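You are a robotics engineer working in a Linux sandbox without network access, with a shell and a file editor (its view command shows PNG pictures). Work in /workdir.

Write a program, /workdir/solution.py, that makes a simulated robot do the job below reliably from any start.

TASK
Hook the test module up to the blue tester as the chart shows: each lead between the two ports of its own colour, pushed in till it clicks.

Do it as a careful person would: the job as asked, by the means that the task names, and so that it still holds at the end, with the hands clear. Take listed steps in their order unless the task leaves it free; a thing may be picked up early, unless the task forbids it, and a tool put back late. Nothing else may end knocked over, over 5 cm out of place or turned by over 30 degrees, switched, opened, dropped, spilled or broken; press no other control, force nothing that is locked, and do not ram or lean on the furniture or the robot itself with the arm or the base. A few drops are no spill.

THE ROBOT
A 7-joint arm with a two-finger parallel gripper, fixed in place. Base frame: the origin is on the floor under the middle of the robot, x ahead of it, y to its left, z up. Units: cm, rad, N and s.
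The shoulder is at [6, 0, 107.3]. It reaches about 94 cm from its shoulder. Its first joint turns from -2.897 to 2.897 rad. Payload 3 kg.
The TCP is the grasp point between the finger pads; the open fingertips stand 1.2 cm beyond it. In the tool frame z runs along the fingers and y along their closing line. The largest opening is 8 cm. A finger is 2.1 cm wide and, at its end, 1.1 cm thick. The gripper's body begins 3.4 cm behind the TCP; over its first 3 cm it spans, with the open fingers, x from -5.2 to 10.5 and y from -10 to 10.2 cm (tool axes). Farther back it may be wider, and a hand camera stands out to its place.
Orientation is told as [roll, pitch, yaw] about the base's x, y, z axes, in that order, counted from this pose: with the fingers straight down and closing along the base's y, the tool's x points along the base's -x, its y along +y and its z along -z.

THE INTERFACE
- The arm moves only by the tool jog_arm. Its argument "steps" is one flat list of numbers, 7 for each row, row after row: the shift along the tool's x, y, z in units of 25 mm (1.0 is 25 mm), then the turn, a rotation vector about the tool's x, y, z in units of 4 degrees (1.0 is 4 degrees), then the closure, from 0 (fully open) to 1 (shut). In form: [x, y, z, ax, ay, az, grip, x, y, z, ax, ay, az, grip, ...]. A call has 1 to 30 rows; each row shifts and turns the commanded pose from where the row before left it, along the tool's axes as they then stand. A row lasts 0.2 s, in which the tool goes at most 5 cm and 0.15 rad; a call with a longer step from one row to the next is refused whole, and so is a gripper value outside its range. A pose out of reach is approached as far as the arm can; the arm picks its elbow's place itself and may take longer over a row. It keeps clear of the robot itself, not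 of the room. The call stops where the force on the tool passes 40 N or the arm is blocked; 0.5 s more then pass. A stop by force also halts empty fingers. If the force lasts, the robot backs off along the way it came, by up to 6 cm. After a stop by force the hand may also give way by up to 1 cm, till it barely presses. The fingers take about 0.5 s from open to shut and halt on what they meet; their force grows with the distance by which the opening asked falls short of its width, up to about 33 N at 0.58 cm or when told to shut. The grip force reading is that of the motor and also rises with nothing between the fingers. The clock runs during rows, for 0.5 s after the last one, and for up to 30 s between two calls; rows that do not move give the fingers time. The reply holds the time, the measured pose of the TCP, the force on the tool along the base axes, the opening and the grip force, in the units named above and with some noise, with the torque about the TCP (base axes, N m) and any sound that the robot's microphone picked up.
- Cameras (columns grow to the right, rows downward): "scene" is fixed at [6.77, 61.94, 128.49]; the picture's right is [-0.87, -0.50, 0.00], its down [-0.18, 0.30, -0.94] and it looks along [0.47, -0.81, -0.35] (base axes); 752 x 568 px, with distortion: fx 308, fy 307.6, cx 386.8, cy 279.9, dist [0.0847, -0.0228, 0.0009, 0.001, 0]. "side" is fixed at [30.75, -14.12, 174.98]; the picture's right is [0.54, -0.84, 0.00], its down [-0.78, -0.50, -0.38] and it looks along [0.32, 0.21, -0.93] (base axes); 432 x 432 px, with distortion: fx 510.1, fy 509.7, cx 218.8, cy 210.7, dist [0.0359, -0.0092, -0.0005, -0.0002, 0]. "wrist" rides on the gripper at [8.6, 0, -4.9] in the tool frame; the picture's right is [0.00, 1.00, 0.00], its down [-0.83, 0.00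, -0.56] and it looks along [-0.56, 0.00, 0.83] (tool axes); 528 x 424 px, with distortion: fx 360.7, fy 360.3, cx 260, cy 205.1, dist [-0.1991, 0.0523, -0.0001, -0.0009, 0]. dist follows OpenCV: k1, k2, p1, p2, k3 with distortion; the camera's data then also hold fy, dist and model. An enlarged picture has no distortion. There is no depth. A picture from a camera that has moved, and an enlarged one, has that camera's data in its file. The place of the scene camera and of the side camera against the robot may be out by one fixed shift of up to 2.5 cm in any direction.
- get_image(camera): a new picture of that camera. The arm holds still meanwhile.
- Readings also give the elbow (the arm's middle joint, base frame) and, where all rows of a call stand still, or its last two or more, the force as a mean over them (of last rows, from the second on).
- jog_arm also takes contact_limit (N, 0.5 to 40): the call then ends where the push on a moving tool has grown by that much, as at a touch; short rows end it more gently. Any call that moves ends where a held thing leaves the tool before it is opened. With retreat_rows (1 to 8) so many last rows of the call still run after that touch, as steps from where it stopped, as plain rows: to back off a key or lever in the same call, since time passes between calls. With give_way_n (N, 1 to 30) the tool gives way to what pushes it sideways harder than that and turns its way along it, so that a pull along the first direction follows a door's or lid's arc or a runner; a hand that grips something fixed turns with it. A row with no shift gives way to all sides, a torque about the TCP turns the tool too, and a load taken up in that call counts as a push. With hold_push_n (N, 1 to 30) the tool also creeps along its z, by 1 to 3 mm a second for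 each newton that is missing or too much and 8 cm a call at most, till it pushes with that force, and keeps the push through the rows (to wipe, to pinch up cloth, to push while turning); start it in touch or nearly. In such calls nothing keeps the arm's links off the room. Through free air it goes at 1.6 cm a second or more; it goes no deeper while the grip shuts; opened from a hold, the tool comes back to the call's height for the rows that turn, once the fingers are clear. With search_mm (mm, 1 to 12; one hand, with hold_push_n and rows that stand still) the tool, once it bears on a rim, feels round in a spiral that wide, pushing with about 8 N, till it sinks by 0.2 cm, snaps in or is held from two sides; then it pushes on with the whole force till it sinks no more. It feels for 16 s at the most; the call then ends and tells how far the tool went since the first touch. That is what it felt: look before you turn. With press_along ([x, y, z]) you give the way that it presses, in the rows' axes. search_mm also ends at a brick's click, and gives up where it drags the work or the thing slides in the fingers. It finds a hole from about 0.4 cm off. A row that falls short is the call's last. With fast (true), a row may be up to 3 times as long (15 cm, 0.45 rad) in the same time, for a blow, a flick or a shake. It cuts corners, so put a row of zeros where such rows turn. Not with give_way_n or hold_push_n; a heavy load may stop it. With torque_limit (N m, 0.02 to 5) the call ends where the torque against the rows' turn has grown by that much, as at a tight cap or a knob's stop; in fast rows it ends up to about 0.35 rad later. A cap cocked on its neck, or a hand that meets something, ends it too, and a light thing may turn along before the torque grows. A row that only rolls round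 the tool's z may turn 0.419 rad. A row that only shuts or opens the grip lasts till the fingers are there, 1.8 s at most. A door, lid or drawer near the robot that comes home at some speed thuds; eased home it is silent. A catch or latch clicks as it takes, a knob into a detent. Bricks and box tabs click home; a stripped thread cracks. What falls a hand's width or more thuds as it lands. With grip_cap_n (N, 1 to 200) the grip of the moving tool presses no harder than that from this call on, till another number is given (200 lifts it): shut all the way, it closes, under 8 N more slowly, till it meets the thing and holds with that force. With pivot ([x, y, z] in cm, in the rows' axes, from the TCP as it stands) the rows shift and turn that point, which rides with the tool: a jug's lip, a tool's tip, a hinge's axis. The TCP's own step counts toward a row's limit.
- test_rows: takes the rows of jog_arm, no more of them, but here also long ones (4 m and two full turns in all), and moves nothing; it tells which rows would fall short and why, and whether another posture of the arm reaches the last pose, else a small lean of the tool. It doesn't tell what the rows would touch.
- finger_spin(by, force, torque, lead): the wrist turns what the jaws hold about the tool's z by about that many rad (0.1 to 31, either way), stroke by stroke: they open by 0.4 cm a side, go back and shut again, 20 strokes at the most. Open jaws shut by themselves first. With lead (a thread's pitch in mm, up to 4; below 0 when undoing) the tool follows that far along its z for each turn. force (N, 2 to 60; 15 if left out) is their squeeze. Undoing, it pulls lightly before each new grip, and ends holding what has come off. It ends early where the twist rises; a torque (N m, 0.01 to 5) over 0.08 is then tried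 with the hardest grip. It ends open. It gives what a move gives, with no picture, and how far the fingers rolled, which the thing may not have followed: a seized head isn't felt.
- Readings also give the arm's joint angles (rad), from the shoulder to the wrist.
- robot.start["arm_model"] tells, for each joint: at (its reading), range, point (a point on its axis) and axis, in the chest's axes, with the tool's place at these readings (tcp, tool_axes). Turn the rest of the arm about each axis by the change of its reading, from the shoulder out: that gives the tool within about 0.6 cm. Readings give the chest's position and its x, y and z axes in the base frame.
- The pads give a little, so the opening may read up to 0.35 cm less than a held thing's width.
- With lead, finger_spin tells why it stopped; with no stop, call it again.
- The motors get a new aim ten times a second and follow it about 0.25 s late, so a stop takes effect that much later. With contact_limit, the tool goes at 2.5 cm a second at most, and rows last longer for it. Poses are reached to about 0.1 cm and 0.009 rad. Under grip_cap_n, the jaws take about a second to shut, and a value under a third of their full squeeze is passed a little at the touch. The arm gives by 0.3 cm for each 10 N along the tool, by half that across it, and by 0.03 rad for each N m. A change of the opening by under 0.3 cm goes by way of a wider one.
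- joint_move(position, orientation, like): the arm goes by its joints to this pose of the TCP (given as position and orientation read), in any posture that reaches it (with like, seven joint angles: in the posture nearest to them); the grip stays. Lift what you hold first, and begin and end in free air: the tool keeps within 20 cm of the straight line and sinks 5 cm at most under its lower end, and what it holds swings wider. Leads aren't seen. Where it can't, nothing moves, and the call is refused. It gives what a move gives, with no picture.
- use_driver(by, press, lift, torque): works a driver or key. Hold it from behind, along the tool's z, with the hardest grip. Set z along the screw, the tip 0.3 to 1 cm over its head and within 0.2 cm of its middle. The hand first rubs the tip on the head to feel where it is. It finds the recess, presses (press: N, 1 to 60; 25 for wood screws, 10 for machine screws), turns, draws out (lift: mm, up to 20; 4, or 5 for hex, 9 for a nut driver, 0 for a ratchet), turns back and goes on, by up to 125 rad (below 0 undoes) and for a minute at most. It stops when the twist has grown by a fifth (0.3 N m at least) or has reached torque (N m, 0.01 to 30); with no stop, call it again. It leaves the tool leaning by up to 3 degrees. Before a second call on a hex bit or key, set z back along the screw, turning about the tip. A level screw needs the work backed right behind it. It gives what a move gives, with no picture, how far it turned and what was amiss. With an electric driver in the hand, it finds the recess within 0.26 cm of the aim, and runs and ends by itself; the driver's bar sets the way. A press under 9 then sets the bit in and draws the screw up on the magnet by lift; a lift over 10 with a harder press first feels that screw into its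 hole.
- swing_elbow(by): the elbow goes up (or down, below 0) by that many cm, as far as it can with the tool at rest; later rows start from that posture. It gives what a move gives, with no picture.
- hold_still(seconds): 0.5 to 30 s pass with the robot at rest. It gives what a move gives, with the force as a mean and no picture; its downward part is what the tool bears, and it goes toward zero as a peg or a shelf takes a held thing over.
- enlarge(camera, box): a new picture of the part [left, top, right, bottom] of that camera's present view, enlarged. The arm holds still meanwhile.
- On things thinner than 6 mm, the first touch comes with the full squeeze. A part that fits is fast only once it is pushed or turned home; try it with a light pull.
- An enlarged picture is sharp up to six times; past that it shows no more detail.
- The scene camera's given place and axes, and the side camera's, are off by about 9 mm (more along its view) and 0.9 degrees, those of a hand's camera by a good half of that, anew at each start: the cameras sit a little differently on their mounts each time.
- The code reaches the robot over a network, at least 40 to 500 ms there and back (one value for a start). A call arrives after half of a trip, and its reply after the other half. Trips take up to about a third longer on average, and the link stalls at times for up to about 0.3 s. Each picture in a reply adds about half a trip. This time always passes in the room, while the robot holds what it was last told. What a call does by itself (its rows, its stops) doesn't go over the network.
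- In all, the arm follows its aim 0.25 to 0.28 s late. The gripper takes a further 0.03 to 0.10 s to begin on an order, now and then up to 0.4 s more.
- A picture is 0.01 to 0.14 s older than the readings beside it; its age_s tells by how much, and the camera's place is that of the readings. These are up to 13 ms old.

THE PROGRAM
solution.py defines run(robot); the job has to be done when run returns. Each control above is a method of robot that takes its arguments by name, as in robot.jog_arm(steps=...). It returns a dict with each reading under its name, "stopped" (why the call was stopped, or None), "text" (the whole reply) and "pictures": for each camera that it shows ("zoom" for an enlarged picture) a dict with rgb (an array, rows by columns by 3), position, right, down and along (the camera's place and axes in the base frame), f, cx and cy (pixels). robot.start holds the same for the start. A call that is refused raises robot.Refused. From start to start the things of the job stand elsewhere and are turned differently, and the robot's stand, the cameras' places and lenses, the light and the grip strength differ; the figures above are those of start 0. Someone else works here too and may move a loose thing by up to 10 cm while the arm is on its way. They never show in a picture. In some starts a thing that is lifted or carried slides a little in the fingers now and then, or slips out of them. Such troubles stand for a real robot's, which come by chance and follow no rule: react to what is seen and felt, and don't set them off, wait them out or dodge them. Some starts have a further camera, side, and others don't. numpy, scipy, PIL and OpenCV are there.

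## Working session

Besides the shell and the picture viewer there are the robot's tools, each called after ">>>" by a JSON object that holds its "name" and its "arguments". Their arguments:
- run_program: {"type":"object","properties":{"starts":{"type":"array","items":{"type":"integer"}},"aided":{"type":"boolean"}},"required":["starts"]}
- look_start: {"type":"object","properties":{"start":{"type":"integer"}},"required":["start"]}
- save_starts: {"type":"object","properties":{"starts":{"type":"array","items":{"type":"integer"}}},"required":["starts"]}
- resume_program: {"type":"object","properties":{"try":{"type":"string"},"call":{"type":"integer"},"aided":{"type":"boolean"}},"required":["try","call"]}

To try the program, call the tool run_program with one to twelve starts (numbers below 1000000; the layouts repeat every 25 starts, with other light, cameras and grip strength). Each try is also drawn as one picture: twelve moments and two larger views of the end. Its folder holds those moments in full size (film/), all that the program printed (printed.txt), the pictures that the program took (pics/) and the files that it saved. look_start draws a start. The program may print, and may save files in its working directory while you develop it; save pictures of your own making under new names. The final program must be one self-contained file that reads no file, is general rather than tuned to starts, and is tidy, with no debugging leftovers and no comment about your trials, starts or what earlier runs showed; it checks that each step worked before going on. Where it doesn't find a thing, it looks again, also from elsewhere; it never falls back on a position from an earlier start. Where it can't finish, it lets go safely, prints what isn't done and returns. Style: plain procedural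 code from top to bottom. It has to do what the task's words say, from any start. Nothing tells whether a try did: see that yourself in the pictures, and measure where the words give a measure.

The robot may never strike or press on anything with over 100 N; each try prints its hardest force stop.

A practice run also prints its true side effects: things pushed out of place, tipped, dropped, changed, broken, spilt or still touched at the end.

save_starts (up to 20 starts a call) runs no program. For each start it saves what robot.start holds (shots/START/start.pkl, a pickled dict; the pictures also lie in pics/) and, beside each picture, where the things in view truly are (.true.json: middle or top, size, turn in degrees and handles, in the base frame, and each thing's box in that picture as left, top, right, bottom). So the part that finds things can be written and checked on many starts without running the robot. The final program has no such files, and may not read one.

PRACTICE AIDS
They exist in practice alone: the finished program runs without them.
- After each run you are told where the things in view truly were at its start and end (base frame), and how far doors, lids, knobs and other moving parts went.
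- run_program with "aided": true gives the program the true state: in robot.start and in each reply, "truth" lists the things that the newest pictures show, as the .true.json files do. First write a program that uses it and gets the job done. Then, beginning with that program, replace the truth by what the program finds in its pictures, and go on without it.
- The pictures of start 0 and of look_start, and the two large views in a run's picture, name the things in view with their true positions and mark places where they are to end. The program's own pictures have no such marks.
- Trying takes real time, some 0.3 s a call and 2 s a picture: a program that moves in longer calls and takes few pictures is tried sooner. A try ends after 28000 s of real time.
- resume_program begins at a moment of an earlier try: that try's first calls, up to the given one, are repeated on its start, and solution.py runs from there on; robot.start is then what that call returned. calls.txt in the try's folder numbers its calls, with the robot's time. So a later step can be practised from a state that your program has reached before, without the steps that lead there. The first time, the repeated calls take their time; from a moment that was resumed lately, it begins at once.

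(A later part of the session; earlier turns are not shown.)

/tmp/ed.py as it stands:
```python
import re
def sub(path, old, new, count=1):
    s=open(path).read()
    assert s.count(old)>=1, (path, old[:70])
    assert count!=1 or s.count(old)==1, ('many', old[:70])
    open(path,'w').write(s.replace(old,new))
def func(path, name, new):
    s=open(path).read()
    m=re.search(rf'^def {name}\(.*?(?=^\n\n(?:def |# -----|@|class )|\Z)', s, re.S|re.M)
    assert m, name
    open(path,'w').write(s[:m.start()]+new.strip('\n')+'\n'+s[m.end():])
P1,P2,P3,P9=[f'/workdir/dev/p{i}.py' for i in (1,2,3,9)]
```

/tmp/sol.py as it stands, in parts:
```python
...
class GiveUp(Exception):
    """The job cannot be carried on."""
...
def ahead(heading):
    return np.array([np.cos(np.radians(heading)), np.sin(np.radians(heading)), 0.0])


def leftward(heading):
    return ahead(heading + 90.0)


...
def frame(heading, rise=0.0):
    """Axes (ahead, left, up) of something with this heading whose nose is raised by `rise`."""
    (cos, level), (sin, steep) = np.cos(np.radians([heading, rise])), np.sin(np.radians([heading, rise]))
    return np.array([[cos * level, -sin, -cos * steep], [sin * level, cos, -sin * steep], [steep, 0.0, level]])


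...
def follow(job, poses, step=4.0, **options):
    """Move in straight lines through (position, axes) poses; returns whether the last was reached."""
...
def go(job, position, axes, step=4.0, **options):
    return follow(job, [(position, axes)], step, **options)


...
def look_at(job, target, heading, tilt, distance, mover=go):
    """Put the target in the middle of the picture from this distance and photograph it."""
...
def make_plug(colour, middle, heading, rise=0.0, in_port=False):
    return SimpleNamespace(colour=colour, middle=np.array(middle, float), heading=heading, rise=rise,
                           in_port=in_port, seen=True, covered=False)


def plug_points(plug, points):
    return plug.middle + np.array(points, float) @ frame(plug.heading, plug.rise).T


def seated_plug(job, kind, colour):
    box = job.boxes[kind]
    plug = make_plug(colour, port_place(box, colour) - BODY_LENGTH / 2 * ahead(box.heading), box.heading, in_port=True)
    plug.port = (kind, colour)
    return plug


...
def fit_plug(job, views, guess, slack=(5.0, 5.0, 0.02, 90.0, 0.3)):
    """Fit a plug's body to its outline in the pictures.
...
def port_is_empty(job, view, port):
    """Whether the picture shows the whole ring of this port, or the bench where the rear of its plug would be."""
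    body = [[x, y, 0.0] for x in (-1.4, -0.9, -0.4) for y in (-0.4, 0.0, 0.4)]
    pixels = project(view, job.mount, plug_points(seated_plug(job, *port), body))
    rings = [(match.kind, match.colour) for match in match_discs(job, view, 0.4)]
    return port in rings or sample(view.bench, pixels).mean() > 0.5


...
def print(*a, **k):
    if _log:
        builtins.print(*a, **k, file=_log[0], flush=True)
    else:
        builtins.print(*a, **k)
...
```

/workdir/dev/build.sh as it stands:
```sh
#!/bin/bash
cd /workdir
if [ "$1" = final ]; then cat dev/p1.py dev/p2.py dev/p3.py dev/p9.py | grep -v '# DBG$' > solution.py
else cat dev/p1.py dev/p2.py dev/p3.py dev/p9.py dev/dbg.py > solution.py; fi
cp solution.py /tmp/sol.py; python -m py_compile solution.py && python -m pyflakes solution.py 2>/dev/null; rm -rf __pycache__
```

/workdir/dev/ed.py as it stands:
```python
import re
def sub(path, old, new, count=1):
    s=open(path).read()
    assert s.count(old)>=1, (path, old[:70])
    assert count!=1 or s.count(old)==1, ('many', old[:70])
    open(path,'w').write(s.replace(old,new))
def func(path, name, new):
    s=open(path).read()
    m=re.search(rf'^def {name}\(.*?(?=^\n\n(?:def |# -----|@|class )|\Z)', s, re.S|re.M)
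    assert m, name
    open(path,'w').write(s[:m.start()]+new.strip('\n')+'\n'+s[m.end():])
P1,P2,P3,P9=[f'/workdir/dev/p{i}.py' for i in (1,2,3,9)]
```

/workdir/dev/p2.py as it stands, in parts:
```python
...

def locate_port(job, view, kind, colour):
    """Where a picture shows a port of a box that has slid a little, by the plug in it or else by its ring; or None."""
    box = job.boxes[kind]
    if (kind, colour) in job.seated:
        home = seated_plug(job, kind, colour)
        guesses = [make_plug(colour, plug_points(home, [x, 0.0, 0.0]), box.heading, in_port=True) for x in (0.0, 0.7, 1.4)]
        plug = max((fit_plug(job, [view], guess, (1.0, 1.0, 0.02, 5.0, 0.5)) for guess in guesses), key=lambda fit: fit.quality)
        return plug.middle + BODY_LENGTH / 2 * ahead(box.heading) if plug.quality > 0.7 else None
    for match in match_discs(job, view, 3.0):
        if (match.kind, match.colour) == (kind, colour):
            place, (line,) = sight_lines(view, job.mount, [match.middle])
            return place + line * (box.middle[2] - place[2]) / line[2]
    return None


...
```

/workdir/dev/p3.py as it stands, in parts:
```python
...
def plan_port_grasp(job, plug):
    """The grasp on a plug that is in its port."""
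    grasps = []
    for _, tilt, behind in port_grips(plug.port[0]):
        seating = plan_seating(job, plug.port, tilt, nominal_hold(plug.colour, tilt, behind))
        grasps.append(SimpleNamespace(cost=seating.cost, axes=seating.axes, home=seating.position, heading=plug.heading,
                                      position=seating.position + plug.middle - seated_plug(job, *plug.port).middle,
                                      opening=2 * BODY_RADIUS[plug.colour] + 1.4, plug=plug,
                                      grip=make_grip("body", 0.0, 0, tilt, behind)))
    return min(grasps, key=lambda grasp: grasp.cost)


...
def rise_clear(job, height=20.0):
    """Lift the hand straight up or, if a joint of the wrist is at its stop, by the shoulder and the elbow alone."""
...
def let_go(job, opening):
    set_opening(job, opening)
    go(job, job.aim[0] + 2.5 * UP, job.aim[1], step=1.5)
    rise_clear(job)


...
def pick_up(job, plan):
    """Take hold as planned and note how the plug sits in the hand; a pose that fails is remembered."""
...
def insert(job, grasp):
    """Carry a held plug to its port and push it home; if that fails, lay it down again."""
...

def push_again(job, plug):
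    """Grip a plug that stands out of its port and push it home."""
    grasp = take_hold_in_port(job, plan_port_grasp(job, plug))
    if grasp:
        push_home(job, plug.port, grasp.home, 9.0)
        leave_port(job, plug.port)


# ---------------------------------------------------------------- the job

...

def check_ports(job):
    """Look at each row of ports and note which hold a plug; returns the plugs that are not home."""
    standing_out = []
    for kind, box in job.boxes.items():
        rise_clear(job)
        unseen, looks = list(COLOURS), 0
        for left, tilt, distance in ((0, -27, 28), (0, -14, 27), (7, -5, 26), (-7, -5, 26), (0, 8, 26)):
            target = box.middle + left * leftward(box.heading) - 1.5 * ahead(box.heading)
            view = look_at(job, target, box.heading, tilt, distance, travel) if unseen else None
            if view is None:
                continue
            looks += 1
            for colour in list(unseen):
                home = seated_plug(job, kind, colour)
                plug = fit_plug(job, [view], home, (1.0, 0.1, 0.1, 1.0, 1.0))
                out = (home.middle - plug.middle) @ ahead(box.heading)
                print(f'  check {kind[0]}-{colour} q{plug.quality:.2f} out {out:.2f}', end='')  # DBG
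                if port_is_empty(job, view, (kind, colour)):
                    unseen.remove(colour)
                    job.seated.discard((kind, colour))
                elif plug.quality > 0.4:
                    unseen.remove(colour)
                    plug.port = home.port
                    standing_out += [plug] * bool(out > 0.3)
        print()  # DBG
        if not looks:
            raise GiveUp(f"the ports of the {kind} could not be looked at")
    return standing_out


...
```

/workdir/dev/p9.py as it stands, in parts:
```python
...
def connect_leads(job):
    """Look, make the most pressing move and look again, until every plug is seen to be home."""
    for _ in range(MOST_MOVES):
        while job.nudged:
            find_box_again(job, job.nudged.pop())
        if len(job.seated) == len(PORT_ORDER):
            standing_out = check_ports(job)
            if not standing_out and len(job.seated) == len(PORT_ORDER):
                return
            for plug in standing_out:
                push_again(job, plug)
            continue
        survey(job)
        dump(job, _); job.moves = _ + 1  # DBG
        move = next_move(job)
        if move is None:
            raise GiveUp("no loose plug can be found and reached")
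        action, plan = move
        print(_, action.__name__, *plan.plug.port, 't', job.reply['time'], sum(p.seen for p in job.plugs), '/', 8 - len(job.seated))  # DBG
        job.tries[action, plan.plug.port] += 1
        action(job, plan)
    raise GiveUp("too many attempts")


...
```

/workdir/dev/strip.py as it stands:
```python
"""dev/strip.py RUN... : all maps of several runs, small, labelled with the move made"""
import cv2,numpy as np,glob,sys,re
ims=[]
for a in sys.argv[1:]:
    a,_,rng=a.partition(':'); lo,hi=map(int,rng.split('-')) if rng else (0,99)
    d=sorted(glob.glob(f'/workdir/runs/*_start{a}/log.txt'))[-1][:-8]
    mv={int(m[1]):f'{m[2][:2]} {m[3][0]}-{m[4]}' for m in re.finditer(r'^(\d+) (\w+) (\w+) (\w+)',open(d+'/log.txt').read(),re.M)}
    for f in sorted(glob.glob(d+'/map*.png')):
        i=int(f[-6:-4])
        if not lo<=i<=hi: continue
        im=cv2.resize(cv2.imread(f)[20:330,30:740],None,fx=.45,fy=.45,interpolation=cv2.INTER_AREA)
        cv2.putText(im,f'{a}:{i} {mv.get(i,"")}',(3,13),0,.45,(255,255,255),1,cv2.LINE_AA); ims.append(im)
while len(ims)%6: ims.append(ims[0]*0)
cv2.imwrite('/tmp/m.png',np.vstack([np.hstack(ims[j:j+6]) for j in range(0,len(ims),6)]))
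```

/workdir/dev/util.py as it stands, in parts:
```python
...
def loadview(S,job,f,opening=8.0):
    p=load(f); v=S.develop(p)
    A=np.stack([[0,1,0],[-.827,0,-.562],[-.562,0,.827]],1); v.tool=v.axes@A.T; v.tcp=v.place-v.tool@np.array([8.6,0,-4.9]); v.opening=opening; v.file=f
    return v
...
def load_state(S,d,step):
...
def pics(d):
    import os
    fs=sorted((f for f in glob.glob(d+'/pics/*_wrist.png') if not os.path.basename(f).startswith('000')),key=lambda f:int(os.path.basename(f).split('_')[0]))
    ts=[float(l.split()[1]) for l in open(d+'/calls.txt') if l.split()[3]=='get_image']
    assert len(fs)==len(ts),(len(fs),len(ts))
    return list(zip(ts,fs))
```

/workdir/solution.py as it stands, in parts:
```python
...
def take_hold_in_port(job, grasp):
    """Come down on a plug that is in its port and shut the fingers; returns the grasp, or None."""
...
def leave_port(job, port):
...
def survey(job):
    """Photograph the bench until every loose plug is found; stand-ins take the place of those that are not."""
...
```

```bash
cd /workdir; for s in 3 7 18; do echo == $s; awk '/hang/{p=1} p' runs/025_start$s/log.txt | cut -c1-260 | head -48; done; python dev/strip.py 3 7 18
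```

```text
== 3
4 hang tester yellow t 281.3 6 / 6
  look q1.00 d[-0.09  0.02 -0.  ] h0.5 r-0.0
  look q1.00 d[-0.04  0.01 -0.06] h0.0 r-1.2
  grip 1.53 [ 0.01 -0.06 -0.  ] F[0.0, 0.5, -0.6] c0.7 body0 turn -30 tilt 4.0 op 5.0 cov False
  carry h0.0 False stopped in row 1: the force on the tool changed by as much a 1.53 F[0.7, 0.5, 0.2] q[-0.6  0.7 -0.6  2.2  0.8  0.5  0.8]
  hang False [ 24.23970211 -19.00483682  77.99271011]
  port grip 1.54 F[0.9, 1.0, 0.0]
  pull -0.05 3 []
  pull -0.06 8 []
  pull -0.11 9 []
  pull -0.18 7 []
  pull -0.34 8 []
  pull -0.44 6 []
  pull -0.84 2 ['heard: pop']
  check t-red q0.00 out 0.00  check t-black q0.00 out 0.00  check t-yellow q0.00 out 0.00  check t-blue q0.00 out 0.00
  check m-red q0.00 out 0.00  check m-black q0.00 out 0.00  check m-yellow q1.00 out 0.08  check m-blue q0.32 out -1.36  check m-blue q0.12 out -0.50  check m-blue q0.00 out -0.01  check m-blue q0.65 out -0.72
  check t-red q0.00 out 0.00  check t-black q0.00 out 0.00  check t-yellow q0.00 out 0.00  check t-blue q0.00 out 0.00
  check m-red q0.00 out 0.00  check m-black q0.00 out 0.00  check m-yellow q1.00 out 0.07  check m-blue q0.32 out -1.37  check m-blue q0.17 out -1.41  check m-blue q0.00 out -0.00  check m-blue q0.65 out -0.70
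Not done (staged test over). Not plugged in: black in the module, red in the module, red in the tester, black in the tester, blue in the tester, yellow in the tester.
== 7
3 hang tester blue t 191.4 6 / 6
  look q1.00 d[ 0.01 -0.02 -0.01] h-0.2 r-0.1
  look q1.00 d[ 0.13 -0.02 -0.08] h-0.2 r-2.6
  grip 1.57 [0.1  0.   0.02] F[0.6, 0.1, -0.5] c0.1 body0 turn 0 tilt 4.0 op 3.5 cov False
  carry h0.0 True None 1.57 F[-0.1, -0.1, -0.1] q[ 2.2  0.4 -1.   2.9  1.6  0.3  0.3]
  hang True [26.81574211 16.85257469 77.9859471 ]
  SHORT [-0.1 -0.   9.6] 0.0 [ 2.861  0.691 -1.688  3.028  1.258  0.651  0.616]
  ESCAPE [26.93 16.9  84.42] [ 2.861  0.691 -1.688  3.028  1.258  0.651  0.616]
  SHORT [-0.8 -1.2  9.3] 0.82 [ 2.859  0.689 -1.688  3.028  1.258  0.651  0.616]
  SHORT [0.  0.  9.6] 0.0 [ 2.859  0.691 -1.688  3.028  1.258  0.651  0.616]
  ESCAPE [26.94 16.9  84.41] [ 2.859  0.691 -1.688  3.028  1.258  0.651  0.616]
  SHORT [-0.8 -1.2  9.3] 0.82 [ 2.859  0.691 -1.688  3.028  1.258  0.651  0.616]
   la m-blue -12.0+1.6
4 lay_out module blue t 271.8 5 / 6
  port grip 1.57 F[-1.0, -0.1, 0.1]
  pulled out 1.57 F[-0.2, 0.0, 0.7]
  again [None, array([-0.01,  0.01,  0.  ]), None]
  again [array([-0.  , -0.01,  0.  ]), array([-0.11, -0.02,  0.  ]), array([-0.02, -0.01,  0.  ])]
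  port grip 1.54 F[-0.3, -1.5, -1.2]
  pull -0.06 2 []
  pull -0.06 4 []
  pull -0.1 8 []
  pull -0.13 9 []
  pull -0.36 8 []
  pull -0.58 4 []
  check t-red q0.00 out 0.00  check t-black q0.00 out 0.00  check t-yellow q0.00 out 0.00  check t-blue q0.00 out 0.00
  check m-red q0.00 out 0.00  check m-black q0.00 out 0.00  check m-yellow q1.00 out 0.50  check m-blue q0.00 out 0.00
  port grip 1.56 F[0.5, -1.4, -0.4]
  push False 0.53:5 0.46:8 0.39:10 0.16:7 0.06:8 -0.02:10 -0.03:15 -0.04:19 -0.05:23 M[-0.14  0.18 -0.15]  search [ 0.08 -0.06  0.23] op 1.55 -0.09:8 -0.09:12 -0.09:13 -0.10:21 -0.10:25 -0.16:30 snaps 0
  check t-red q0.00 out 0.00  check t-black q0.00 out 0.00  check t-yellow q0.00 out 0.00  check t-blue q0.00 out 0.00
  check m-red q0.00 out 0.00  check m-black q0.00 out 0.00  check m-yellow q1.00 out -0.08  check m-blue q0.00 out 0.00
Not done (staged test over). Not plugged in: blue in the module, black in the module, red in the module, red in the tester, black in the tester, blue in the tester, yellow in the tester.
== 18
2 hang tester yellow t 191.0 6 / 6
  look q1.00 d[-0.02  0.   -0.  ] h0.3 r-0.0
  look q1.00 d[ 0.    0.   -0.01] h0.6 r-1.2
  grip 1.55 [ 0.06  0.08 -0.06] F[-0.2, -0.9, 0.6] c0.2 body0 turn 15 tilt 4.0 op 4.1 cov False
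  carry h0.0 True None 1.55 F[0.1, -0.6, -0.8] q[ 1.3  0.3 -0.1  2.8 -0.3  0.1  1. ]
  hang True [17.30863582 36.02550074 78.07366068]
   la m-yellow -12.0+1.9
3 lay_out module yellow t 265.3 5 / 6
  port grip 1.58 F[-0.7, -1.0, 0.6]
  pulled out 1.58 F[1.1, 0.1, -0.3]
  again [None, array([ 0.06, -0.02,  0.  ]), array([ 0.33,  0.02, -0.  ])]
  again [array([0.06, 0.  , 0.  ]), array([ 0.07, -0.01,  0.  ]), array([ 0.3, -0. , -0. ])]
  port grip 1.53 F[0.0, 1.7, -0.5]
  pull -0.03 4 []
  pull -0.05 7 []
  pull -0.15 8 []
  pull -0.23 8 []
  pull -0.52 4 []
  check m-red q0.00 out 0.00  check m-black q0.00 out 0.00  check m-yellow q0.00 out 0.00  check m-blue q1.00 out 0.11
  check t-red q0.00 out 0.00  check t-black q0.00 out 0.00  check t-yellow q0.00 out 0.00  check t-blue q0.00 out 0.00
  check m-red q0.00 out 0.00  check m-black q0.04 out 0.00  check m-yellow q0.00 out 0.00  check m-blue q1.00 out 0.15
  check t-red q0.00 out 0.00  check t-black q0.00 out 0.00  check t-yellow q0.00 out 0.00  check t-blue q0.00 out 0.00
Not done (staged test over). Not plugged in: yellow in the module, black in the module, red in the module, red in the tester, black in the tester, blue in the tester, yellow in the tester.
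```

View /tmp/m.png

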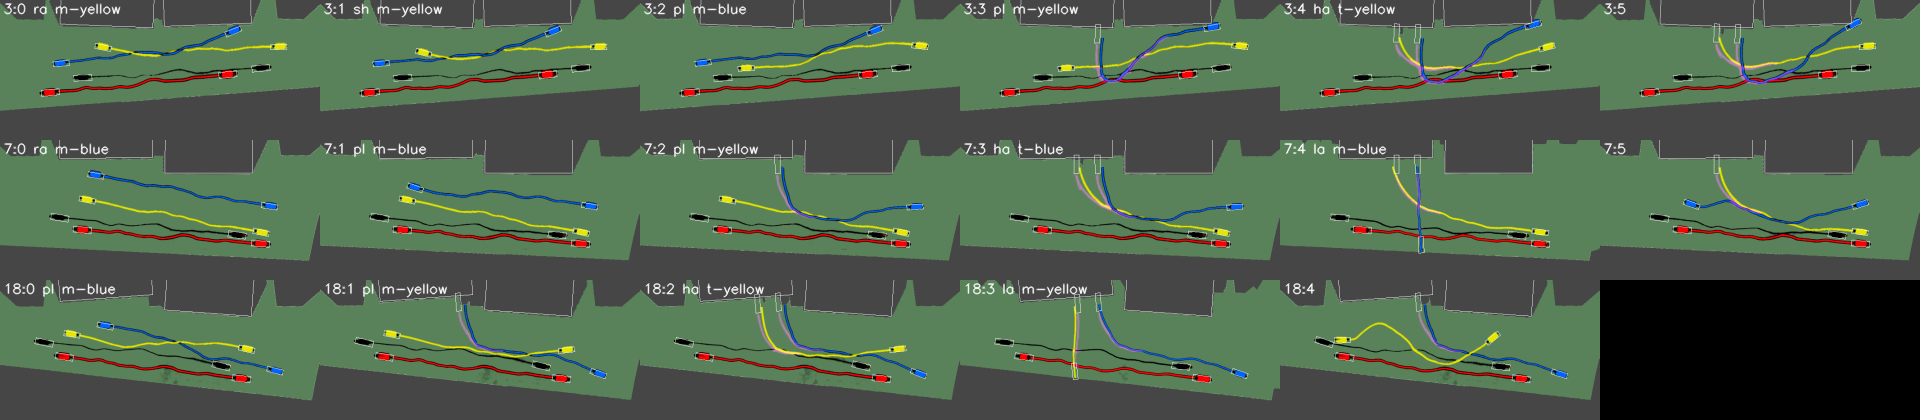

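```bash
cd /workdir; python - <<'EOF'
import glob,re,collections,numpy as np
R=collections.defaultdict(list)
for f in sorted(glob.glob('runs/0[12][0-9]_start*/log.txt')):
    if int(f[5:8])<19 or int(f[5:8])>23: continue
    s=open(f).read()
    if 'All four' not in s: continue
    for m in re.finditer(r'check (\w-\w+) q([\d.]+) out (-?[\d.]+)',s): R[m[1]].append((float(m[2]),float(m[3]),f[5:17]))
for k,v in sorted(R.items()):
    q=np.array([x[0] for x in v]); o=np.array([x[1] for x in v]); print(k,len(v),'q',np.sort(q)[:5],'out',np.sort(o)[:3],np.median(o),np.sort(o)[-3:])
EOF
python - <<'EOF'
import sys; sys.path.insert(0,'/workdir/dev')
from util import *
p=pics('/workdir/runs/025_start3')[-6:]
ims=[cv2.imread(f) for t,f in p]; print([f for t,f in p])
cv2.imwrite('/tmp/m.png',np.vstack([np.hstack(ims[:3]),np.hstack(ims[3:])]))
EOF
```

```text
m-black 44 q [0.14 0.26 0.3  0.42 0.44] out [-0.3  -0.24 -0.22] -0.05 [0.05 0.39 0.42]
m-blue 42 q [1. 1. 1. 1. 1.] out [-0.34 -0.29 -0.28] -0.175 [-0.04 -0.03 -0.02]
m-red 44 q [0.07 0.29 0.76 1.   1.  ] out [-0.7  -0.21 -0.2 ] -0.12 [-0.01  0.    0.  ]
m-yellow 42 q [0.77 1.   1.   1.   1.  ] out [-0.51 -0.13 -0.11] -0.005 [0.06 0.06 0.07]
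t-black 42 q [0.52 0.56 0.59 0.65 0.65] out [-0.24 -0.21 -0.21] -0.08 [0.02 0.03 0.05]
t-blue 42 q [1. 1. 1. 1. 1.] out [-0.26 -0.2  -0.2 ] -0.125 [-0.05 -0.01  0.02]
t-red 42 q [1. 1. 1. 1. 1.] out [-0.24 -0.19 -0.19] -0.11 [-0.02 -0.01 -0.  ]
t-yellow 42 q [1. 1. 1. 1. 1.] out [-0.21 -0.2  -0.19] -0.06 [0.04 0.04 0.07]
['/workdir/runs/025_start3/pics/231_wrist.png', '/workdir/runs/025_start3/pics/234_wrist.png', '/workdir/runs/025_start3/pics/237_wrist.png', '/workdir/runs/025_start3/pics/240_wrist.png', '/workdir/runs/025_start3/pics/243_wrist.png', '/workdir/runs/025_start3/pics/247_wrist.png']
```

View /tmp/m.png

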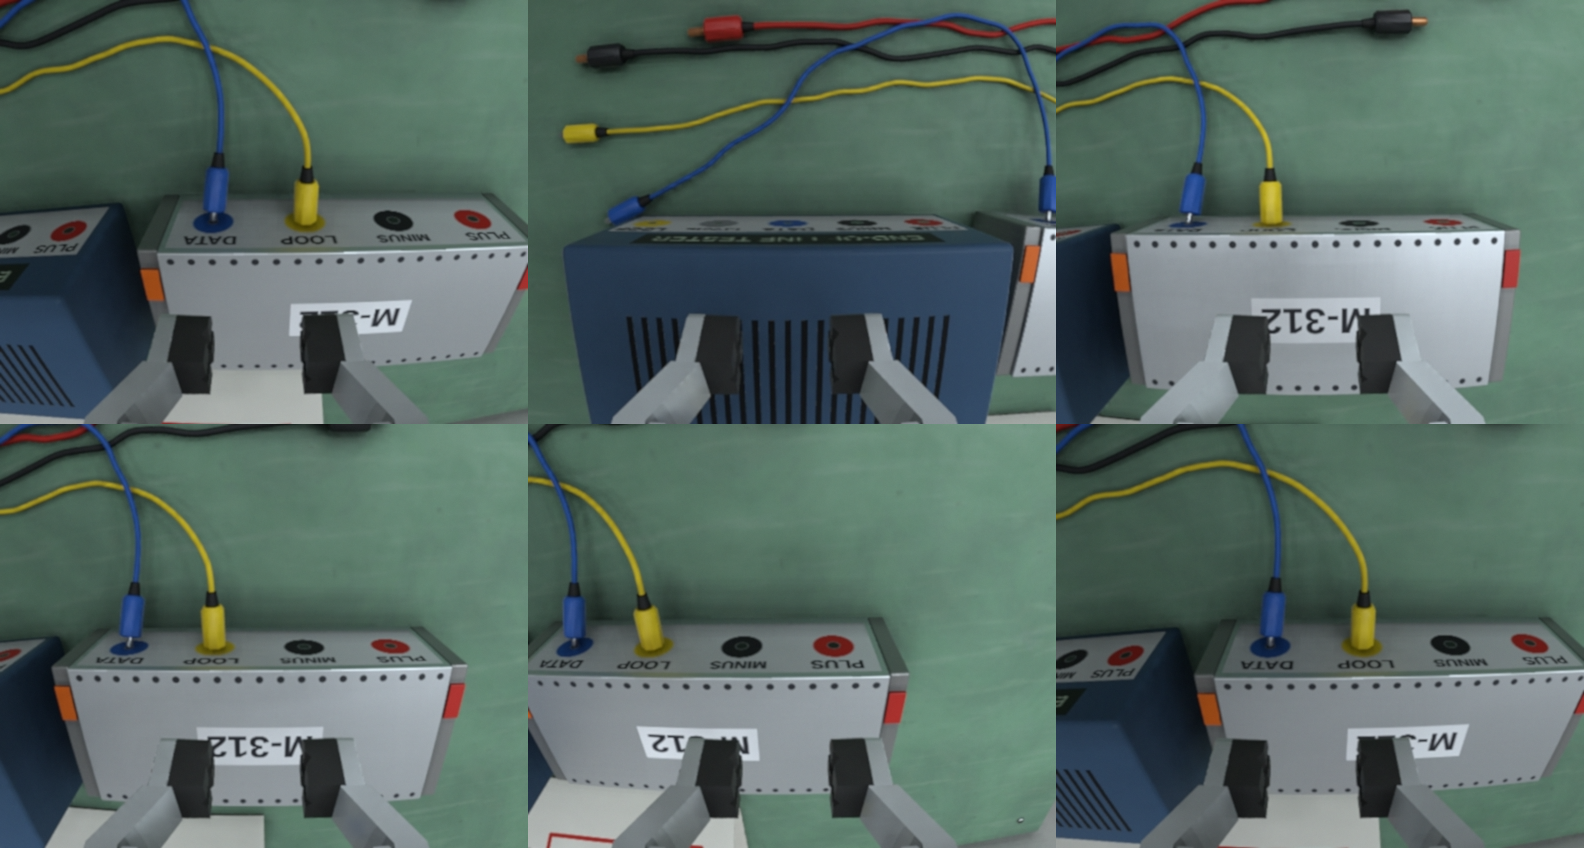

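```bash
cd /workdir; cat > /tmp/e11.py <<'EOF'
import sys; sys.path.insert(0,'/tmp')
from ed import *
func(P3,'check_ports','''
def check_ports(job):
    """Look at each row of ports and note which are empty; returns the plugs that are in a port but not home."""
    standing_out = []
    for kind, box in job.boxes.items():
        rise_clear(job)
        doubtful, views = [seated_plug(job, *port) for port in job.seated if port[0] == kind], []
        for left, tilt, distance in ((0, -27, 28), (0, -14, 27), (7, -5, 26), (-7, -5, 26), (0, 8, 26)):
            target = box.middle + left * leftward(box.heading) - 1.5 * ahead(box.heading)
            view = look_at(job, target, box.heading, tilt, distance, travel) if doubtful else None
            if view:
                views.append(view)
                job.seated -= {home.port for home in doubtful if port_is_empty(job, view, home.port)}
                doubtful = [home for home in doubtful if home.port in job.seated and not is_home(job, view, home)]
        if doubtful and not views:
            raise GiveUp(f"the ports of the {kind} could not be looked at")
        standing_out += filter(None, (find_plug_standing_out(job, views, home) for home in doubtful))
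    return standing_out
''')
sub(P2,'''def locate_port(job, view, kind, colour):''','''def is_home(job, view, home):
    """Whether the picture shows a plug where it would be if pushed fully into its port."""
    plug = fit_plug(job, [view], home, (1.0, 0.1, 0.1, 1.0, 1.0))
    print(f'  check {home.port[0][0]}-{home.colour} q{plug.quality:.2f} out {(home.middle - plug.middle) @ ahead(home.heading):.2f}')  # DBG
    return plug.quality > 0.4 and -0.4 < (home.middle - plug.middle) @ ahead(home.heading) < 0.3


def find_plug_standing_out(job, views, home):
    """A plug that the pictures show part way out of its port, or drooping from it; else None."""
    guesses = [make_plug(home.colour, plug_points(home, [-0.6, 0.0, -0.035 * rise]), home.heading, rise, True)
               for rise in (0.0, 15.0, 30.0)]
    plug = max((fit_plug(job, views[-3:], guess, (1.0, 1.0, 1.0, 15.0, 15.0)) for guess in guesses),
               key=lambda fit: fit.quality)
    plug.port = home.port
    print(f'  doubt {home.port} q{plug.quality:.2f} {((plug.middle - home.middle) @ frame(home.heading)).round(2)} h{plug.heading - home.heading:.0f} r{plug.rise:.0f}')  # DBG
    return plug if plug.quality > 0.6 and np.linalg.norm(plug.middle - home.middle) > 0.35 else None


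def locate_port(job, view, kind, colour):''')
sub(P3,'''grasps.append(SimpleNamespace(cost=seating.cost, axes=seating.axes, home=seating.position, heading=plug.heading,
''','''grasps.append(SimpleNamespace(cost=seating.cost, axes=seating.axes, heading=job.boxes[plug.port[0]].heading,
''')
s=open(P3).read()
a=s.index('def push_again(job, plug):'); b=s.index('# ---------------------------------------------------------------- the job')
open(P3,'w').write(s[:a]+s[b:])
func(P3,'lay_out','''
def pull_out(job, grasp):
    """Draw a held plug out of its port; from now on it counts as picked up from the bench in front."""
    way = ahead(grasp.heading)
    go(job, job.aim[0] - 3.0 * way, job.aim[1], step=0.3)
    print(f'  pulled out {job.reply["opening"]} F{job.reply["wrist_force"]}')  # DBG
    job.seated.discard(grasp.plug.port)
    job.nudged.add(grasp.plug.port[0])
    grasp.position = np.r_[(grasp.position - 10.0 * way)[:2], job.bench + 2.0]


def reseat(job, plug):
    """Take out a plug that is not home and put it in again or, if it droops, lay it down."""
    grasp = pick_up(job, plan_port_grasp(job, plug))
    if grasp:
        pull_out(job, grasp)
        (insert if plug.rise < 6.0 else lay_down)(job, grasp)


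def lay_out(job, plan):
    """Fetch a plug that is out of sight: lift its whole lead by the other end, unplugged if need be, and lay it down."""
    grasp = pick_up(job, plan)
    if grasp is None:
        return
    if grasp.plug.in_port:
        pull_out(job, grasp)
    if follow(job, plan.poses[:-1], step=2.0, contact_limit=7.0):
        go(job, *plan.poses[-1], step=0.5, contact_limit=4.0)
        let_go(job, job.reply["opening"] + 1.6)
    else:
        (insert if grasp.plug.in_port else lay_down)(job, grasp)
''')
sub(P9,'push_again(job, plug)','reseat(job, plug)')
EOF
python /tmp/e11.py; dev/build.sh; cat > /tmp/t9.py <<'EOF'
import sys,time; sys.path.insert(0,'dev'); sys.path.insert(0,'/tmp')
from util import *; import sol as S; from sol import *
d='runs/025_start3'; job=load_state(S,d,5)
views=[loadview(S,job,f) for t,f in pics(d)[-4:]]
for c in ('blue','yellow'):
    home=seated_plug(job,'module',c)
    print([is_home(job,v,home) for v in views]); find_plug_standing_out(job,views,home)
EOF
python /tmp/t9.py
```

```text
  check m-blue q0.32 out -1.37
  check m-blue q0.17 out -1.41
  check m-blue q0.00 out -0.00
  check m-blue q0.65 out -0.70
[np.False_, np.False_, np.False_, np.False_]
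  doubt ('module', 'blue') q1.00 [-0.55  0.25 -0.81] h-8 r14
  check m-yellow q1.00 out 0.07
  check m-yellow q1.00 out 0.07
  check m-yellow q1.00 out 0.05
  check m-yellow q1.00 out 0.01
[np.True_, np.True_, np.True_, np.True_]
  doubt ('module', 'yellow') q1.00 [-0.05 -0.03 -0.01] h-0 r-2
```

```bash
cd /workdir; grep -h 'carry h' runs/0{19,20,21,23}_*/log.txt | wc -l; grep -B1 'carry h.*False' runs/0{19,20,21,23}_*/log.txt | cut -c6-210 | head -70
```

```text
818
019_start306/log.txt-  grip 1.56 [ 0.05 -0.06  0.07] F[0.9, 0.2, 0.2] c0.3 body0 turn -15 tilt 4.0 op 4.1 cov False
019_start306/log.txt:  carry h0.0 False stopped in row 3: the force on the tool changed by as much a 1.56 F[0.7, -0.1, -0.7] q[ 0.5  1.  -0.   1.2 -0.   0.9  1.5]

019_start313/log.txt-  grip 0.41 [-0.06 -0.06  0.08] F[-0.5, -0.2, 0.9] c4.5 lead10 turn -45 tilt 4.0 op 5.2 cov False
019_start313/log.txt:  carry h0.0 False stopped in row 6: the force on the tool changed by as much a 0.41 F[-1.1, 1.8, -2.3] q[ 1.7  0.5 -0.8  2.4  0.6  0.5  1.4]

020_start410/log.txt-  grip 0.55 [-0.05 -0.02  0.02] F[-0.3, 1.3, 0.7] c2.4 lead6 turn 15 tilt 17.0 op 3.3 cov False
020_start410/log.txt:  carry h0.0 False stopped in row 11: the force on the tool changed by as much  0.55 F[2.0, 0.4, -2.0] q[ 1.1  0.4  0.1  2.2  0.3  0.7 -2.4]

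020_start410/log.txt-  grip 0.51 [-0.    0.07  0.07] F[0.1, -0.2, 0.6] c2.5 lead6 turn 15 tilt 17.0 op 3.3 cov False
020_start410/log.txt:  carry h0.0 False stopped in row 11: the force on the tool changed by as much  0.51 F[2.3, 0.1, -0.4] q[ 1.1  0.4  0.1  2.2  0.3  0.7 -2.5]

020_start410/log.txt-  grip 0.51 [0.03 0.02 0.12] F[0.2, -0.1, 0.7] c2.9 lead12 turn 0 tilt 4.0 op 2.7 cov False
020_start410/log.txt:  carry h0.0 False stopped in row 6: the force on the tool changed by as much a 0.51 F[0.8, 0.9, -1.6] q[ 1.   0.4  0.   2.2  0.   0.6 -2.9]
020_start410/log.txt:  carry h0.0 False stopped in row 3: the force on the tool changed by as much a 0.51 F[2.0, 1.6, -1.7] q[ 1.   0.4  0.   2.3 -0.   0.6 -3. ]

020_start410/log.txt-  grip 0.48 [-0.07 -0.01 -0.07] F[0.4, -1.3, 2.5] c2.0 lead6 turn 0 tilt 4.0 op 2.7 cov False
020_start410/log.txt:  carry h0.0 False stopped in row 12: the force on the tool changed by as much  0.48 F[1.5, 2.2, -1.2] q[ 1.1  0.3 -0.   2.4  0.2  0.5 -2.2]
020_start410/log.txt:  carry h0.0 False stopped in row 7: the force on the tool changed by as much a 0.48 F[1.0, 2.9, -2.5] q[ 1.   0.3  0.   2.4  0.1  0.5 -2.5]

020_start410/log.txt-  grip 0.58 [-0.11 -0.02  0.06] F[1.8, 2.1, 1.7] c7.4 lead12 turn -60 tilt 4.0 op 7.2 cov False
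020_start410/log.txt:  carry h0.0 False stopped in row 3: the force on the tool changed by as much a 0.58 F[1.0, 1.9, -2.4] q[ 0.9  0.4  0.1  2.3  0.1  0.5 -2.1]
020_start410/log.txt:  carry h0.0 False stopped in row 2: the force on the tool changed by as much a 0.58 F[1.2, 4.1, -3.4] q[ 0.9  0.4  0.1  2.3  0.1  0.5 -2.1]

020_start410/log.txt-  grip 0.52 [-0.17  0.01 -0.04] F[5.4, 6.0, 0.8] c4.9 lead12 turn 240 tilt 27.0 op 7.2 cov False
020_start410/log.txt:  carry h0.0 False stopped in row 4: the force on the tool changed by as much a 0.5 F[2.1, 3.7, -2.5] q[ 0.8  0.4  0.4  2.3  1.5  0.  -2. ]
020_start410/log.txt:  carry h0.0 False stopped in row 3: the force on the tool changed by as much a 0.5 F[3.6, 3.2, -4.0] q[ 0.8  0.4  0.4  2.3  1.4  0.1 -1.8]

020_start410/log.txt-  grip 0.49 [-0.05  0.   -0.02] F[0.2, -0.3, 0.5] c2.8 lead12 turn 0 tilt 4.0 op 2.7 cov False
020_start410/log.txt:  carry h0.0 False stopped in row 4: the force on the tool changed by as much a 0.49 F[1.4, 1.5, -1.5] q[ 1.   0.4  0.1  2.2 -0.   0.6 -3. ]
020_start410/log.txt:  carry h0.0 False stopped in row 3: the force on the tool changed by as much a 0.49 F[2.5, 2.0, -3.6] q[ 1.   0.4  0.1  2.2 -0.   0.6 -3. ]

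020_start410/log.txt-  grip 0.43 [0.07 0.05 0.08] F[0.1, 0.1, -0.3] c2.9 lead12 turn 0 tilt 4.0 op 2.7 cov False
020_start410/log.txt:  carry h0.0 False stopped in row 4: the force on the tool changed by as much a 0.43 F[1.0, 1.0, -2.5] q[ 1.1  0.4  0.   2.2  0.   0.6 -2.9]
020_start410/log.txt:  carry h0.0 False stopped in row 3: the force on the tool changed by as much a 0.43 F[1.3, 1.5, -2.3] q[ 1.   0.4  0.   2.2  0.   0.6 -2.9]

020_start410/log.txt-  grip 0.55 [ 0.16  0.01 -0.05] F[0.3, -0.7, 0.6] c2.6 lead10 turn 0 tilt 4.0 op 2.7 cov False
020_start410/log.txt:  carry h0.0 False stopped in row 6: the force on the tool changed by as much a 0.55 F[1.1, 2.9, -3.2] q[ 1.   0.4  0.   2.3  0.   0.6 -2.8]
020_start410/log.txt:  carry h0.0 False stopped in row 3: the force on the tool changed by as much a 0.55 F[1.9, 1.3, -2.8] q[ 1.   0.4  0.1  2.3  0.   0.6 -2.8]

020_start410/log.txt-  grip 0.52 [0.06 0.08 0.1 ] F[-0.4, -0.1, 0.5] c2.6 lead10 turn 0 tilt 4.0 op 2.7 cov False
020_start410/log.txt:  carry h0.0 False stopped in row 5: the force on the tool changed by as much a 0.52 F[1.5, 1.2, -2.4] q[ 1.   0.4  0.1  2.3  0.   0.6 -2.7]
020_start410/log.txt:  carry h0.0 False stopped in row 3: the force on the tool changed by as much a 0.52 F[1.7, 1.0, -2.6] q[ 1.   0.4  0.1  2.3  0.   0.6 -2.7]

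020_start410/log.txt-  grip 0.52 [ 0.02 -0.05  0.05] F[-0.5, -0.9, -0.1] c2.6 lead10 turn 0 tilt 4.0 op 2.7 cov False
020_start410/log.txt:  carry h0.0 False stopped in row 8: the force on the tool changed by as much a 0.52 F[2.3, 1.0, -2.2] q[ 1.   0.4  0.   2.3  0.1  0.6 -2.5]
020_start410/log.txt:  carry h0.0 False stopped in row 4: the force on the tool changed by as much a 0.52 F[2.7, 2.1, -2.8] q[ 1.   0.4  0.1  2.3  0.   0.5 -2.6]

020_start410/log.txt-  grip 0.47 [0.13 0.04 0.01] F[-0.7, -0.2, 0.2] c3.2 lead12 turn 0 tilt 4.0 op 1.8 cov False
020_start410/log.txt:  carry h0.0 False stopped in row 5: the force on the tool changed by as much a 0.43 F[2.7, 2.5, -1.2] q[ 1.   0.4  0.   2.2  0.   0.6 -2.9]
020_start410/log.txt:  carry h0.0 False stopped in row 3: the force on the tool changed by as much a 0.43 F[0.5, 1.1, -2.1] q[ 1.   0.4  0.   2.2  0.   0.6 -2.9]

020_start410/log.txt-  grip 0.43 [0.02 0.08 0.1 ] F[0.4, 0.3, 0.3] c2.9 lead12 turn 0 tilt 4.0 op 2.7 cov False
020_start410/log.txt:  carry h0.0 False stopped in row 8: the force on the tool changed by as much a 0.43 F[1.5, 0.9, -2.7] q[ 1.1  0.4 -0.   2.2  0.1  0.6 -2.7]
020_start410/log.txt:  carry h0.0 False stopped in row 3: the force on the tool changed by as much a 0.43 F[0.1, -0.3, -0.6] q[ 1.1  0.4 -0.   2.2  0.1  0.6 -2.9]

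020_start411/log.txt-  SHORT [-0.1 18.8 -0.3] 1.81 [-0.635  1.204  1.396  2.239 -1.539  1.716 -3.643]
020_start411/log.txt:  carry h0.0 False None 1.52 F[-0.1, 0.8, 0.7] q[-0.6  1.2  1.4  2.2 -1.5  1.7 -3.6]

020_start411/log.txt-  SHORT [-0.8 18.8 -0.5] 1.82 [-0.651  1.234  1.412  2.236 -1.567  1.724 -3.637]
020_start411/log.txt:  carry h0.0 False None 1.54 F[-0.2, -0.6, 0.0] q[-0.7  1.2  1.4  2.2 -1.6  1.7 -3.6]

020_start424/log.txt-  grip 1.92 [-0.04 -0.03  0.11] F[-0.1, 0.2, 1.6] c1.7 body1 turn 0 tilt 30.0 op 3.8 cov False
020_start424/log.txt:  carry h0.0 False stopped in row 24: the force on the tool changed by as much  1.92 F[-0.3, -1.0, -0.1] q[ 0.6  0.6  0.1  2.1 -0.3 -0.1  0.2]

021_start513/log.txt-  SHORT [-3.4 -0.7 -0.1] 0.56 [-0.606  1.716  1.433  2.395 -2.18   1.826  2.072]
021_start513/log.txt:  carry h0.0 False None 1.53 F[0.9, -0.4, 0.4] q[-0.6  1.7  1.4  2.4 -2.2  1.8  2.1]

021_start515/log.txt-  grip 1.57 [ 0.07  0.04 -0.06] F[0.3, 0.4, -0.1] c0.5 body-1 turn -15 tilt 4.0 op 4.1 cov False
021_start515/log.txt:  carry h0.0 False stopped in row 4: the force on the tool changed by as much a 1.57 F[0.7, 0.3, -1.2] q[ 0.4  0.6 -0.   1.9 -0.1  0.6  1.5]
```

```bash
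cd /workdir; cat > dev/stage2.py <<'EOF'


_next_move = next_move
def next_move(job):
    if len(job.seated) >= 1 and getattr(job, 'staged', 0) < 2:
        job.staged = getattr(job, 'staged', 0) + 1
        port = sorted(job.seated)[0]
        g = take_hold_in_port(job, plan_port_grasp(job, seated_plug(job, *port)))
        if g:
            for k in range(14):
                go(job, job.aim[0] - 0.12 * ahead(g.heading), job.aim[1]); print('  pull', round((job.tcp-g.position)@ahead(g.heading),2), round(np.dot(job.reply['wrist_force'],ahead(g.heading))), [l for l in job.reply['text'].splitlines() if l.startswith('heard')])
                if (g.position-job.tcp)@ahead(g.heading) > 0.5 and job.staged == 1 or 'pop' in job.reply['text']: break
            leave_port(job, port)
        for plug in check_ports(job):
            reseat(job, plug)
        survey(job)
        if job.seated: return next_move(job)
    if len(job.seated) >= 1 and getattr(job, 'staged', 0) == 2:
        check_ports(job)
        raise GiveUp('staged test over')
    return _next_move(job)
EOF
cat dev/stage2.py >> solution.py
```

```text
(no output)
```

>>> {"name": "run_program", "arguments": {"starts": [7,18]}}

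```text
start 7: the program ran to its end; ended at 440 s after 263 calls; force stops 0; side effects: none; picture: runs/026_start7/film.png
truly, at the start (base frame, cm): red lead middle [25.2, 34.0, 74.4]; red plug middle [4.8, 55.6, 75.0], turned -142.0 degrees; red plug middle [45.7, 12.3, 75.0], turned -140.0 degrees; black lead middle [21.9, 41.7, 74.4]; black plug middle [1.9, 63.8, 75.0], turned -143.0 degrees; black plug middle [42.0, 19.7, 75.0], turned -143.0 degrees; yellow lead middle [30.5, 38.4, 74.3]; yellow plug middle [12.7, 61.9, 74.8], turned 39.0 degrees; yellow plug middle [48.5, 15.0, 74.8], turned 39.0 degrees; blue lead middle [38.3, 42.8, 74.3]; blue plug middle [20.2, 66.1, 74.8], turned 40.0 degrees; blue plug middle [56.4, 19.5, 74.8], turned 40.0 degrees; blue tester middle [53.8, 47.0, 80.5], turned -42.0 degrees
truly, at the end (base frame, cm): red lead middle [25.2, 34.0, 74.4]; red plug middle [4.8, 55.6, 75.0], turned -142.0 degrees; red plug middle [45.7, 12.3, 75.0], turned -140.0 degrees; black lead middle [21.9, 41.7, 74.4]; black plug middle [1.9, 63.8, 75.0], turned -146.0 degrees; black plug middle [42.0, 19.7, 75.0], turned -146.0 degrees; yellow lead middle [30.5, 38.4, 74.3]; yellow plug middle [12.7, 61.9, 74.8], turned 42.0 degrees; yellow plug middle [48.5, 15.0, 74.8], turned 41.0 degrees; blue lead middle [36.8, 36.8, 75.3]; blue plug middle [33.4, 59.8, 78.8], turned -42.0 degrees; blue plug middle [57.8, 18.8, 74.8], turned -128.0 degrees; test module middle [31.1, 73.0, 78.4], turned -42.0 degrees; blue tester middle [53.8, 47.0, 80.5], turned -42.0 degrees; wiring chart middle [62.5, 71.2, 87.3], turned -40.0 degrees
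NOT done staged test over ['yellow in the module', 'black in the module', 'red in the module', 'red in the tester', 'black in the tester', 'blue in the tester', 'yellow in the tester']

start 18: the program ran to its end; ended at 225 s after 140 calls; force stops 0; side effects: none; picture: runs/026_start18/film.png
truly, at the start (base frame, cm): red lead middle [4.0, 45.9, 74.4]; red plug middle [-25.8, 46.2, 75.0], turned -96.0 degrees; red plug middle [33.8, 45.7, 75.0], turned -94.0 degrees; black lead middle [-3.0, 50.5, 74.4]; black plug middle [-32.8, 50.2, 75.0], turned -102.0 degrees; black plug middle [26.7, 49.2, 75.0], turned -111.0 degrees; yellow lead middle [5.2, 54.3, 74.4]; yellow plug middle [-24.0, 54.0, 74.8], turned 85.0 degrees; yellow plug middle [34.4, 55.7, 74.8], turned 89.0 degrees; blue lead middle [15.7, 54.0, 74.3]; blue plug middle [-13.3, 58.0, 74.8], turned 91.0 degrees; blue plug middle [44.7, 49.6, 74.8], turned 80.0 degrees; test module middle [-15.1, 73.8, 78.4], turned 11.0 degrees
truly, at the end (base frame, cm): red lead middle [4.0, 45.9, 74.4]; red plug middle [-25.8, 46.2, 75.0], turned -96.0 degrees; red plug middle [33.8, 45.7, 75.0], turned -94.0 degrees; black lead middle [-3.0, 50.5, 74.4]; black plug middle [-32.8, 50.2, 75.0], turned -102.0 degrees; black plug middle [26.7, 49.2, 75.0], turned -111.0 degrees; yellow lead middle [5.3, 52.6, 74.4]; yellow plug middle [-24.1, 54.0, 74.8], turned 87.0 degrees; yellow plug middle [34.4, 55.4, 74.8], turned 96.0 degrees; blue lead middle [18.7, 54.1, 74.4]; blue plug middle [-3.1, 67.0, 77.6], turned 60.0 degrees; blue plug middle [47.3, 49.3, 74.8], turned 82.0 degrees; test module middle [-15.1, 73.8, 78.4], turned 11.0 degrees; blue tester middle [19.9, 73.7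, 80.5], turned 2.0 degrees; wiring chart middle [2.8, 100.5, 87.3], turned 0.0 degrees
NOT done staged test over ['yellow in the module', 'black in the module', 'red in the module', 'red in the tester', 'black in the tester', 'blue in the tester', 'yellow in the tester']
```

```bash
cd /workdir; for s in 7 18; do echo == $s; awk '/port grip/{p=1} p' runs/026_start$s/log.txt | cut -c1-200 | head -60; done
```

```text
== 7
  port grip 1.55 F[-0.8, 1.0, 0.3]
  pull 0.01 3 []
  pull -0.0 7 []
  pull -0.07 8 []
  pull -0.26 8 []
  pull -0.49 3 []
  pull -0.74 0 ['heard: pop']
   pl m-blue 0.9+1.3   sh m-blue 2.0+1.4
2 plug_in module blue t 180.6 8 / 8
  look q1.00 d[-0.03  0.03 -0.01] h-0.1 r-0.2
  look q1.00 d[ 0.08  0.02 -0.05] h-0.4 r-2.5
  grip 1.57 [ 0.05 -0.02 -0.03] F[-0.1, -0.2, -0.2] c1.2 body1 turn -8 tilt 30.0 op 3.8 cov False
  carry h11.0 True None 1.57 F[0.1, 0.8, 0.7] q[ 1.1  0.3  0.1  2.1 -0.6  0.2  0.7]
  passenger? black 2 t210.1
  seating lean -18 room 0.81
  carry h2.0 True None 1.57 F[0.4, -0.8, -0.3] q[ 1.3  0.5 -0.2  2.  -1.1  0.4  1.3]
  push False 0.56:2 0.51:3 0.39:5 0.32:6 0.17:6 -0.07:9 snaps 1
  port grip 1.54 F[-0.3, -1.0, -0.4]
  pull 0.0 4 []
  pull 0.0 7 []
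  pull -0.1 9 []
  pull -0.15 8 []
  pull -0.43 4 []
  pull -0.61 0 []
  pull -0.83 1 ['heard: pop']
   pl m-blue 1.4+1.3   sh m-blue 2.0+1.6
3 plug_in module blue t 280.4 8 / 8
  look q1.00 d[-0.05  0.05 -0.01] h-0.6 r-0.2
  look q1.00 d[ 0.04  0.03 -0.05] h-0.7 r-2.4
  grip 1.54 [ 0.06 -0.05  0.06] F[-0.4, -0.9, -0.2] c1.3 body1 turn -16 tilt 30.0 op 4.2 cov False
  carry h11.0 False stopped in row 1: the force on the tool changed by as much a 1.54 F[-0.1, 0.3, 0.4] q[ 1.5  0.8 -0.4  2.  -0.6 -0.1  1. ]
  PUT BACK
  carry h11.0 True None 1.54 F[-0.4, 0.2, 0.0] q[ 1.3  0.4 -0.1  2.1 -0.5  0.2  0.8]
   sh m-blue 2.0+1.6
4 shift module blue t 329.2 8 / 8
  look q1.00 d[-0.01  0.01 -0.01] h-0.6 r-0.2
  look q1.00 d[ 0.09  0.   -0.08] h-0.9 r-1.7
  grip 1.56 [ 0.02 -0.04  0.06] F[-0.4, 0.6, -0.6] c1.4 body1 turn -15 tilt 27.0 op 4.1 cov False
  carry h11.0 True None 1.55 F[0.4, 0.4, 0.1] q[ 0.5  0.4  0.7  2.4 -0.4  0.1 -0. ]
   sh m-blue 4.0+0.4   pl m-blue 4.2+0.0
5 plug_in module blue t 377.6 8 / 8
  look q0.90 d[-0.01  0.05 -0.01] h1.0 r-0.1
  look q1.00 d[ 0.22  0.04 -0.11] h0.9 r-2.8
  grip 1.54 [-0.01 -0.08  0.06] F[0.0, -1.0, -0.5] c0.0 body1 turn 0 tilt 30.0 op 3.5 cov False
  carry h0.0 True None 1.54 F[-0.6, 0.1, -0.6] q[ 1.5  0.5 -0.3  2.4 -0.4 -0.3  0.4]
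  seating lean -18 room 0.84
  carry h0.0 True None 1.54 F[0.5, 1.1, -0.9] q[ 1.8  0.7 -0.6  2.1 -0.7  0.2  1.1]
  push False 0.65:5 0.58:5 0.48:8 0.45:9 0.26:7 0.09:8 snaps 1
  check m-blue q1.00 out -0.19
Not done (staged test over). Not plugged in: yellow in the module, black in the module, red in the module, red in the tester, black in the tester, blue in the tester, yellow in the tester.
== 18
  port grip 1.56 F[0.0, -0.4, -0.8]
  pull 0.02 4 []
  pull 0.01 6 []
  pull -0.12 8 []
  pull -0.22 8 []
  pull -0.33 8 []
  pull -0.36 8 []
  pull -0.79 0 ['heard: pop']
  check m-blue q0.54 out -0.06
  port grip 0.0 F[-0.3, 0.1, -0.3]
  check m-blue q0.54 out -0.05
  check m-blue q0.54 out -0.06
Not done (staged test over). Not plugged in: yellow in the module, black in the module, red in the module, red in the tester, black in the tester, blue in the tester, yellow in the tester.
```

```bash
cd /workdir; cat > /tmp/e12.py <<'EOF'
import sys; sys.path.insert(0,'/tmp')
from ed import *
sub(P2,'''    return plug.quality > 0.4 and -0.4 < (home''','''    return plug.quality > 0.75 and -0.4 < (home''')
sub(P9,'''            for plug in standing_out:
                reseat(job, plug)
''','''            for plug in standing_out:
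                job.tries[reseat, plug.port] += 1
                if job.tries[reseat, plug.port] > 2:
                    raise GiveUp(f"the {plug.colour} plug does not look home in the {plug.port[0]}")
                reseat(job, plug)
''')
EOF
python /tmp/e12.py; dev/build.sh; for i in 1 2 3; do cp dev/p$i.py dev/p${i}_run027.py; done; cp dev/p9.py dev/p9_run027.py
```

```text
(no output)
```

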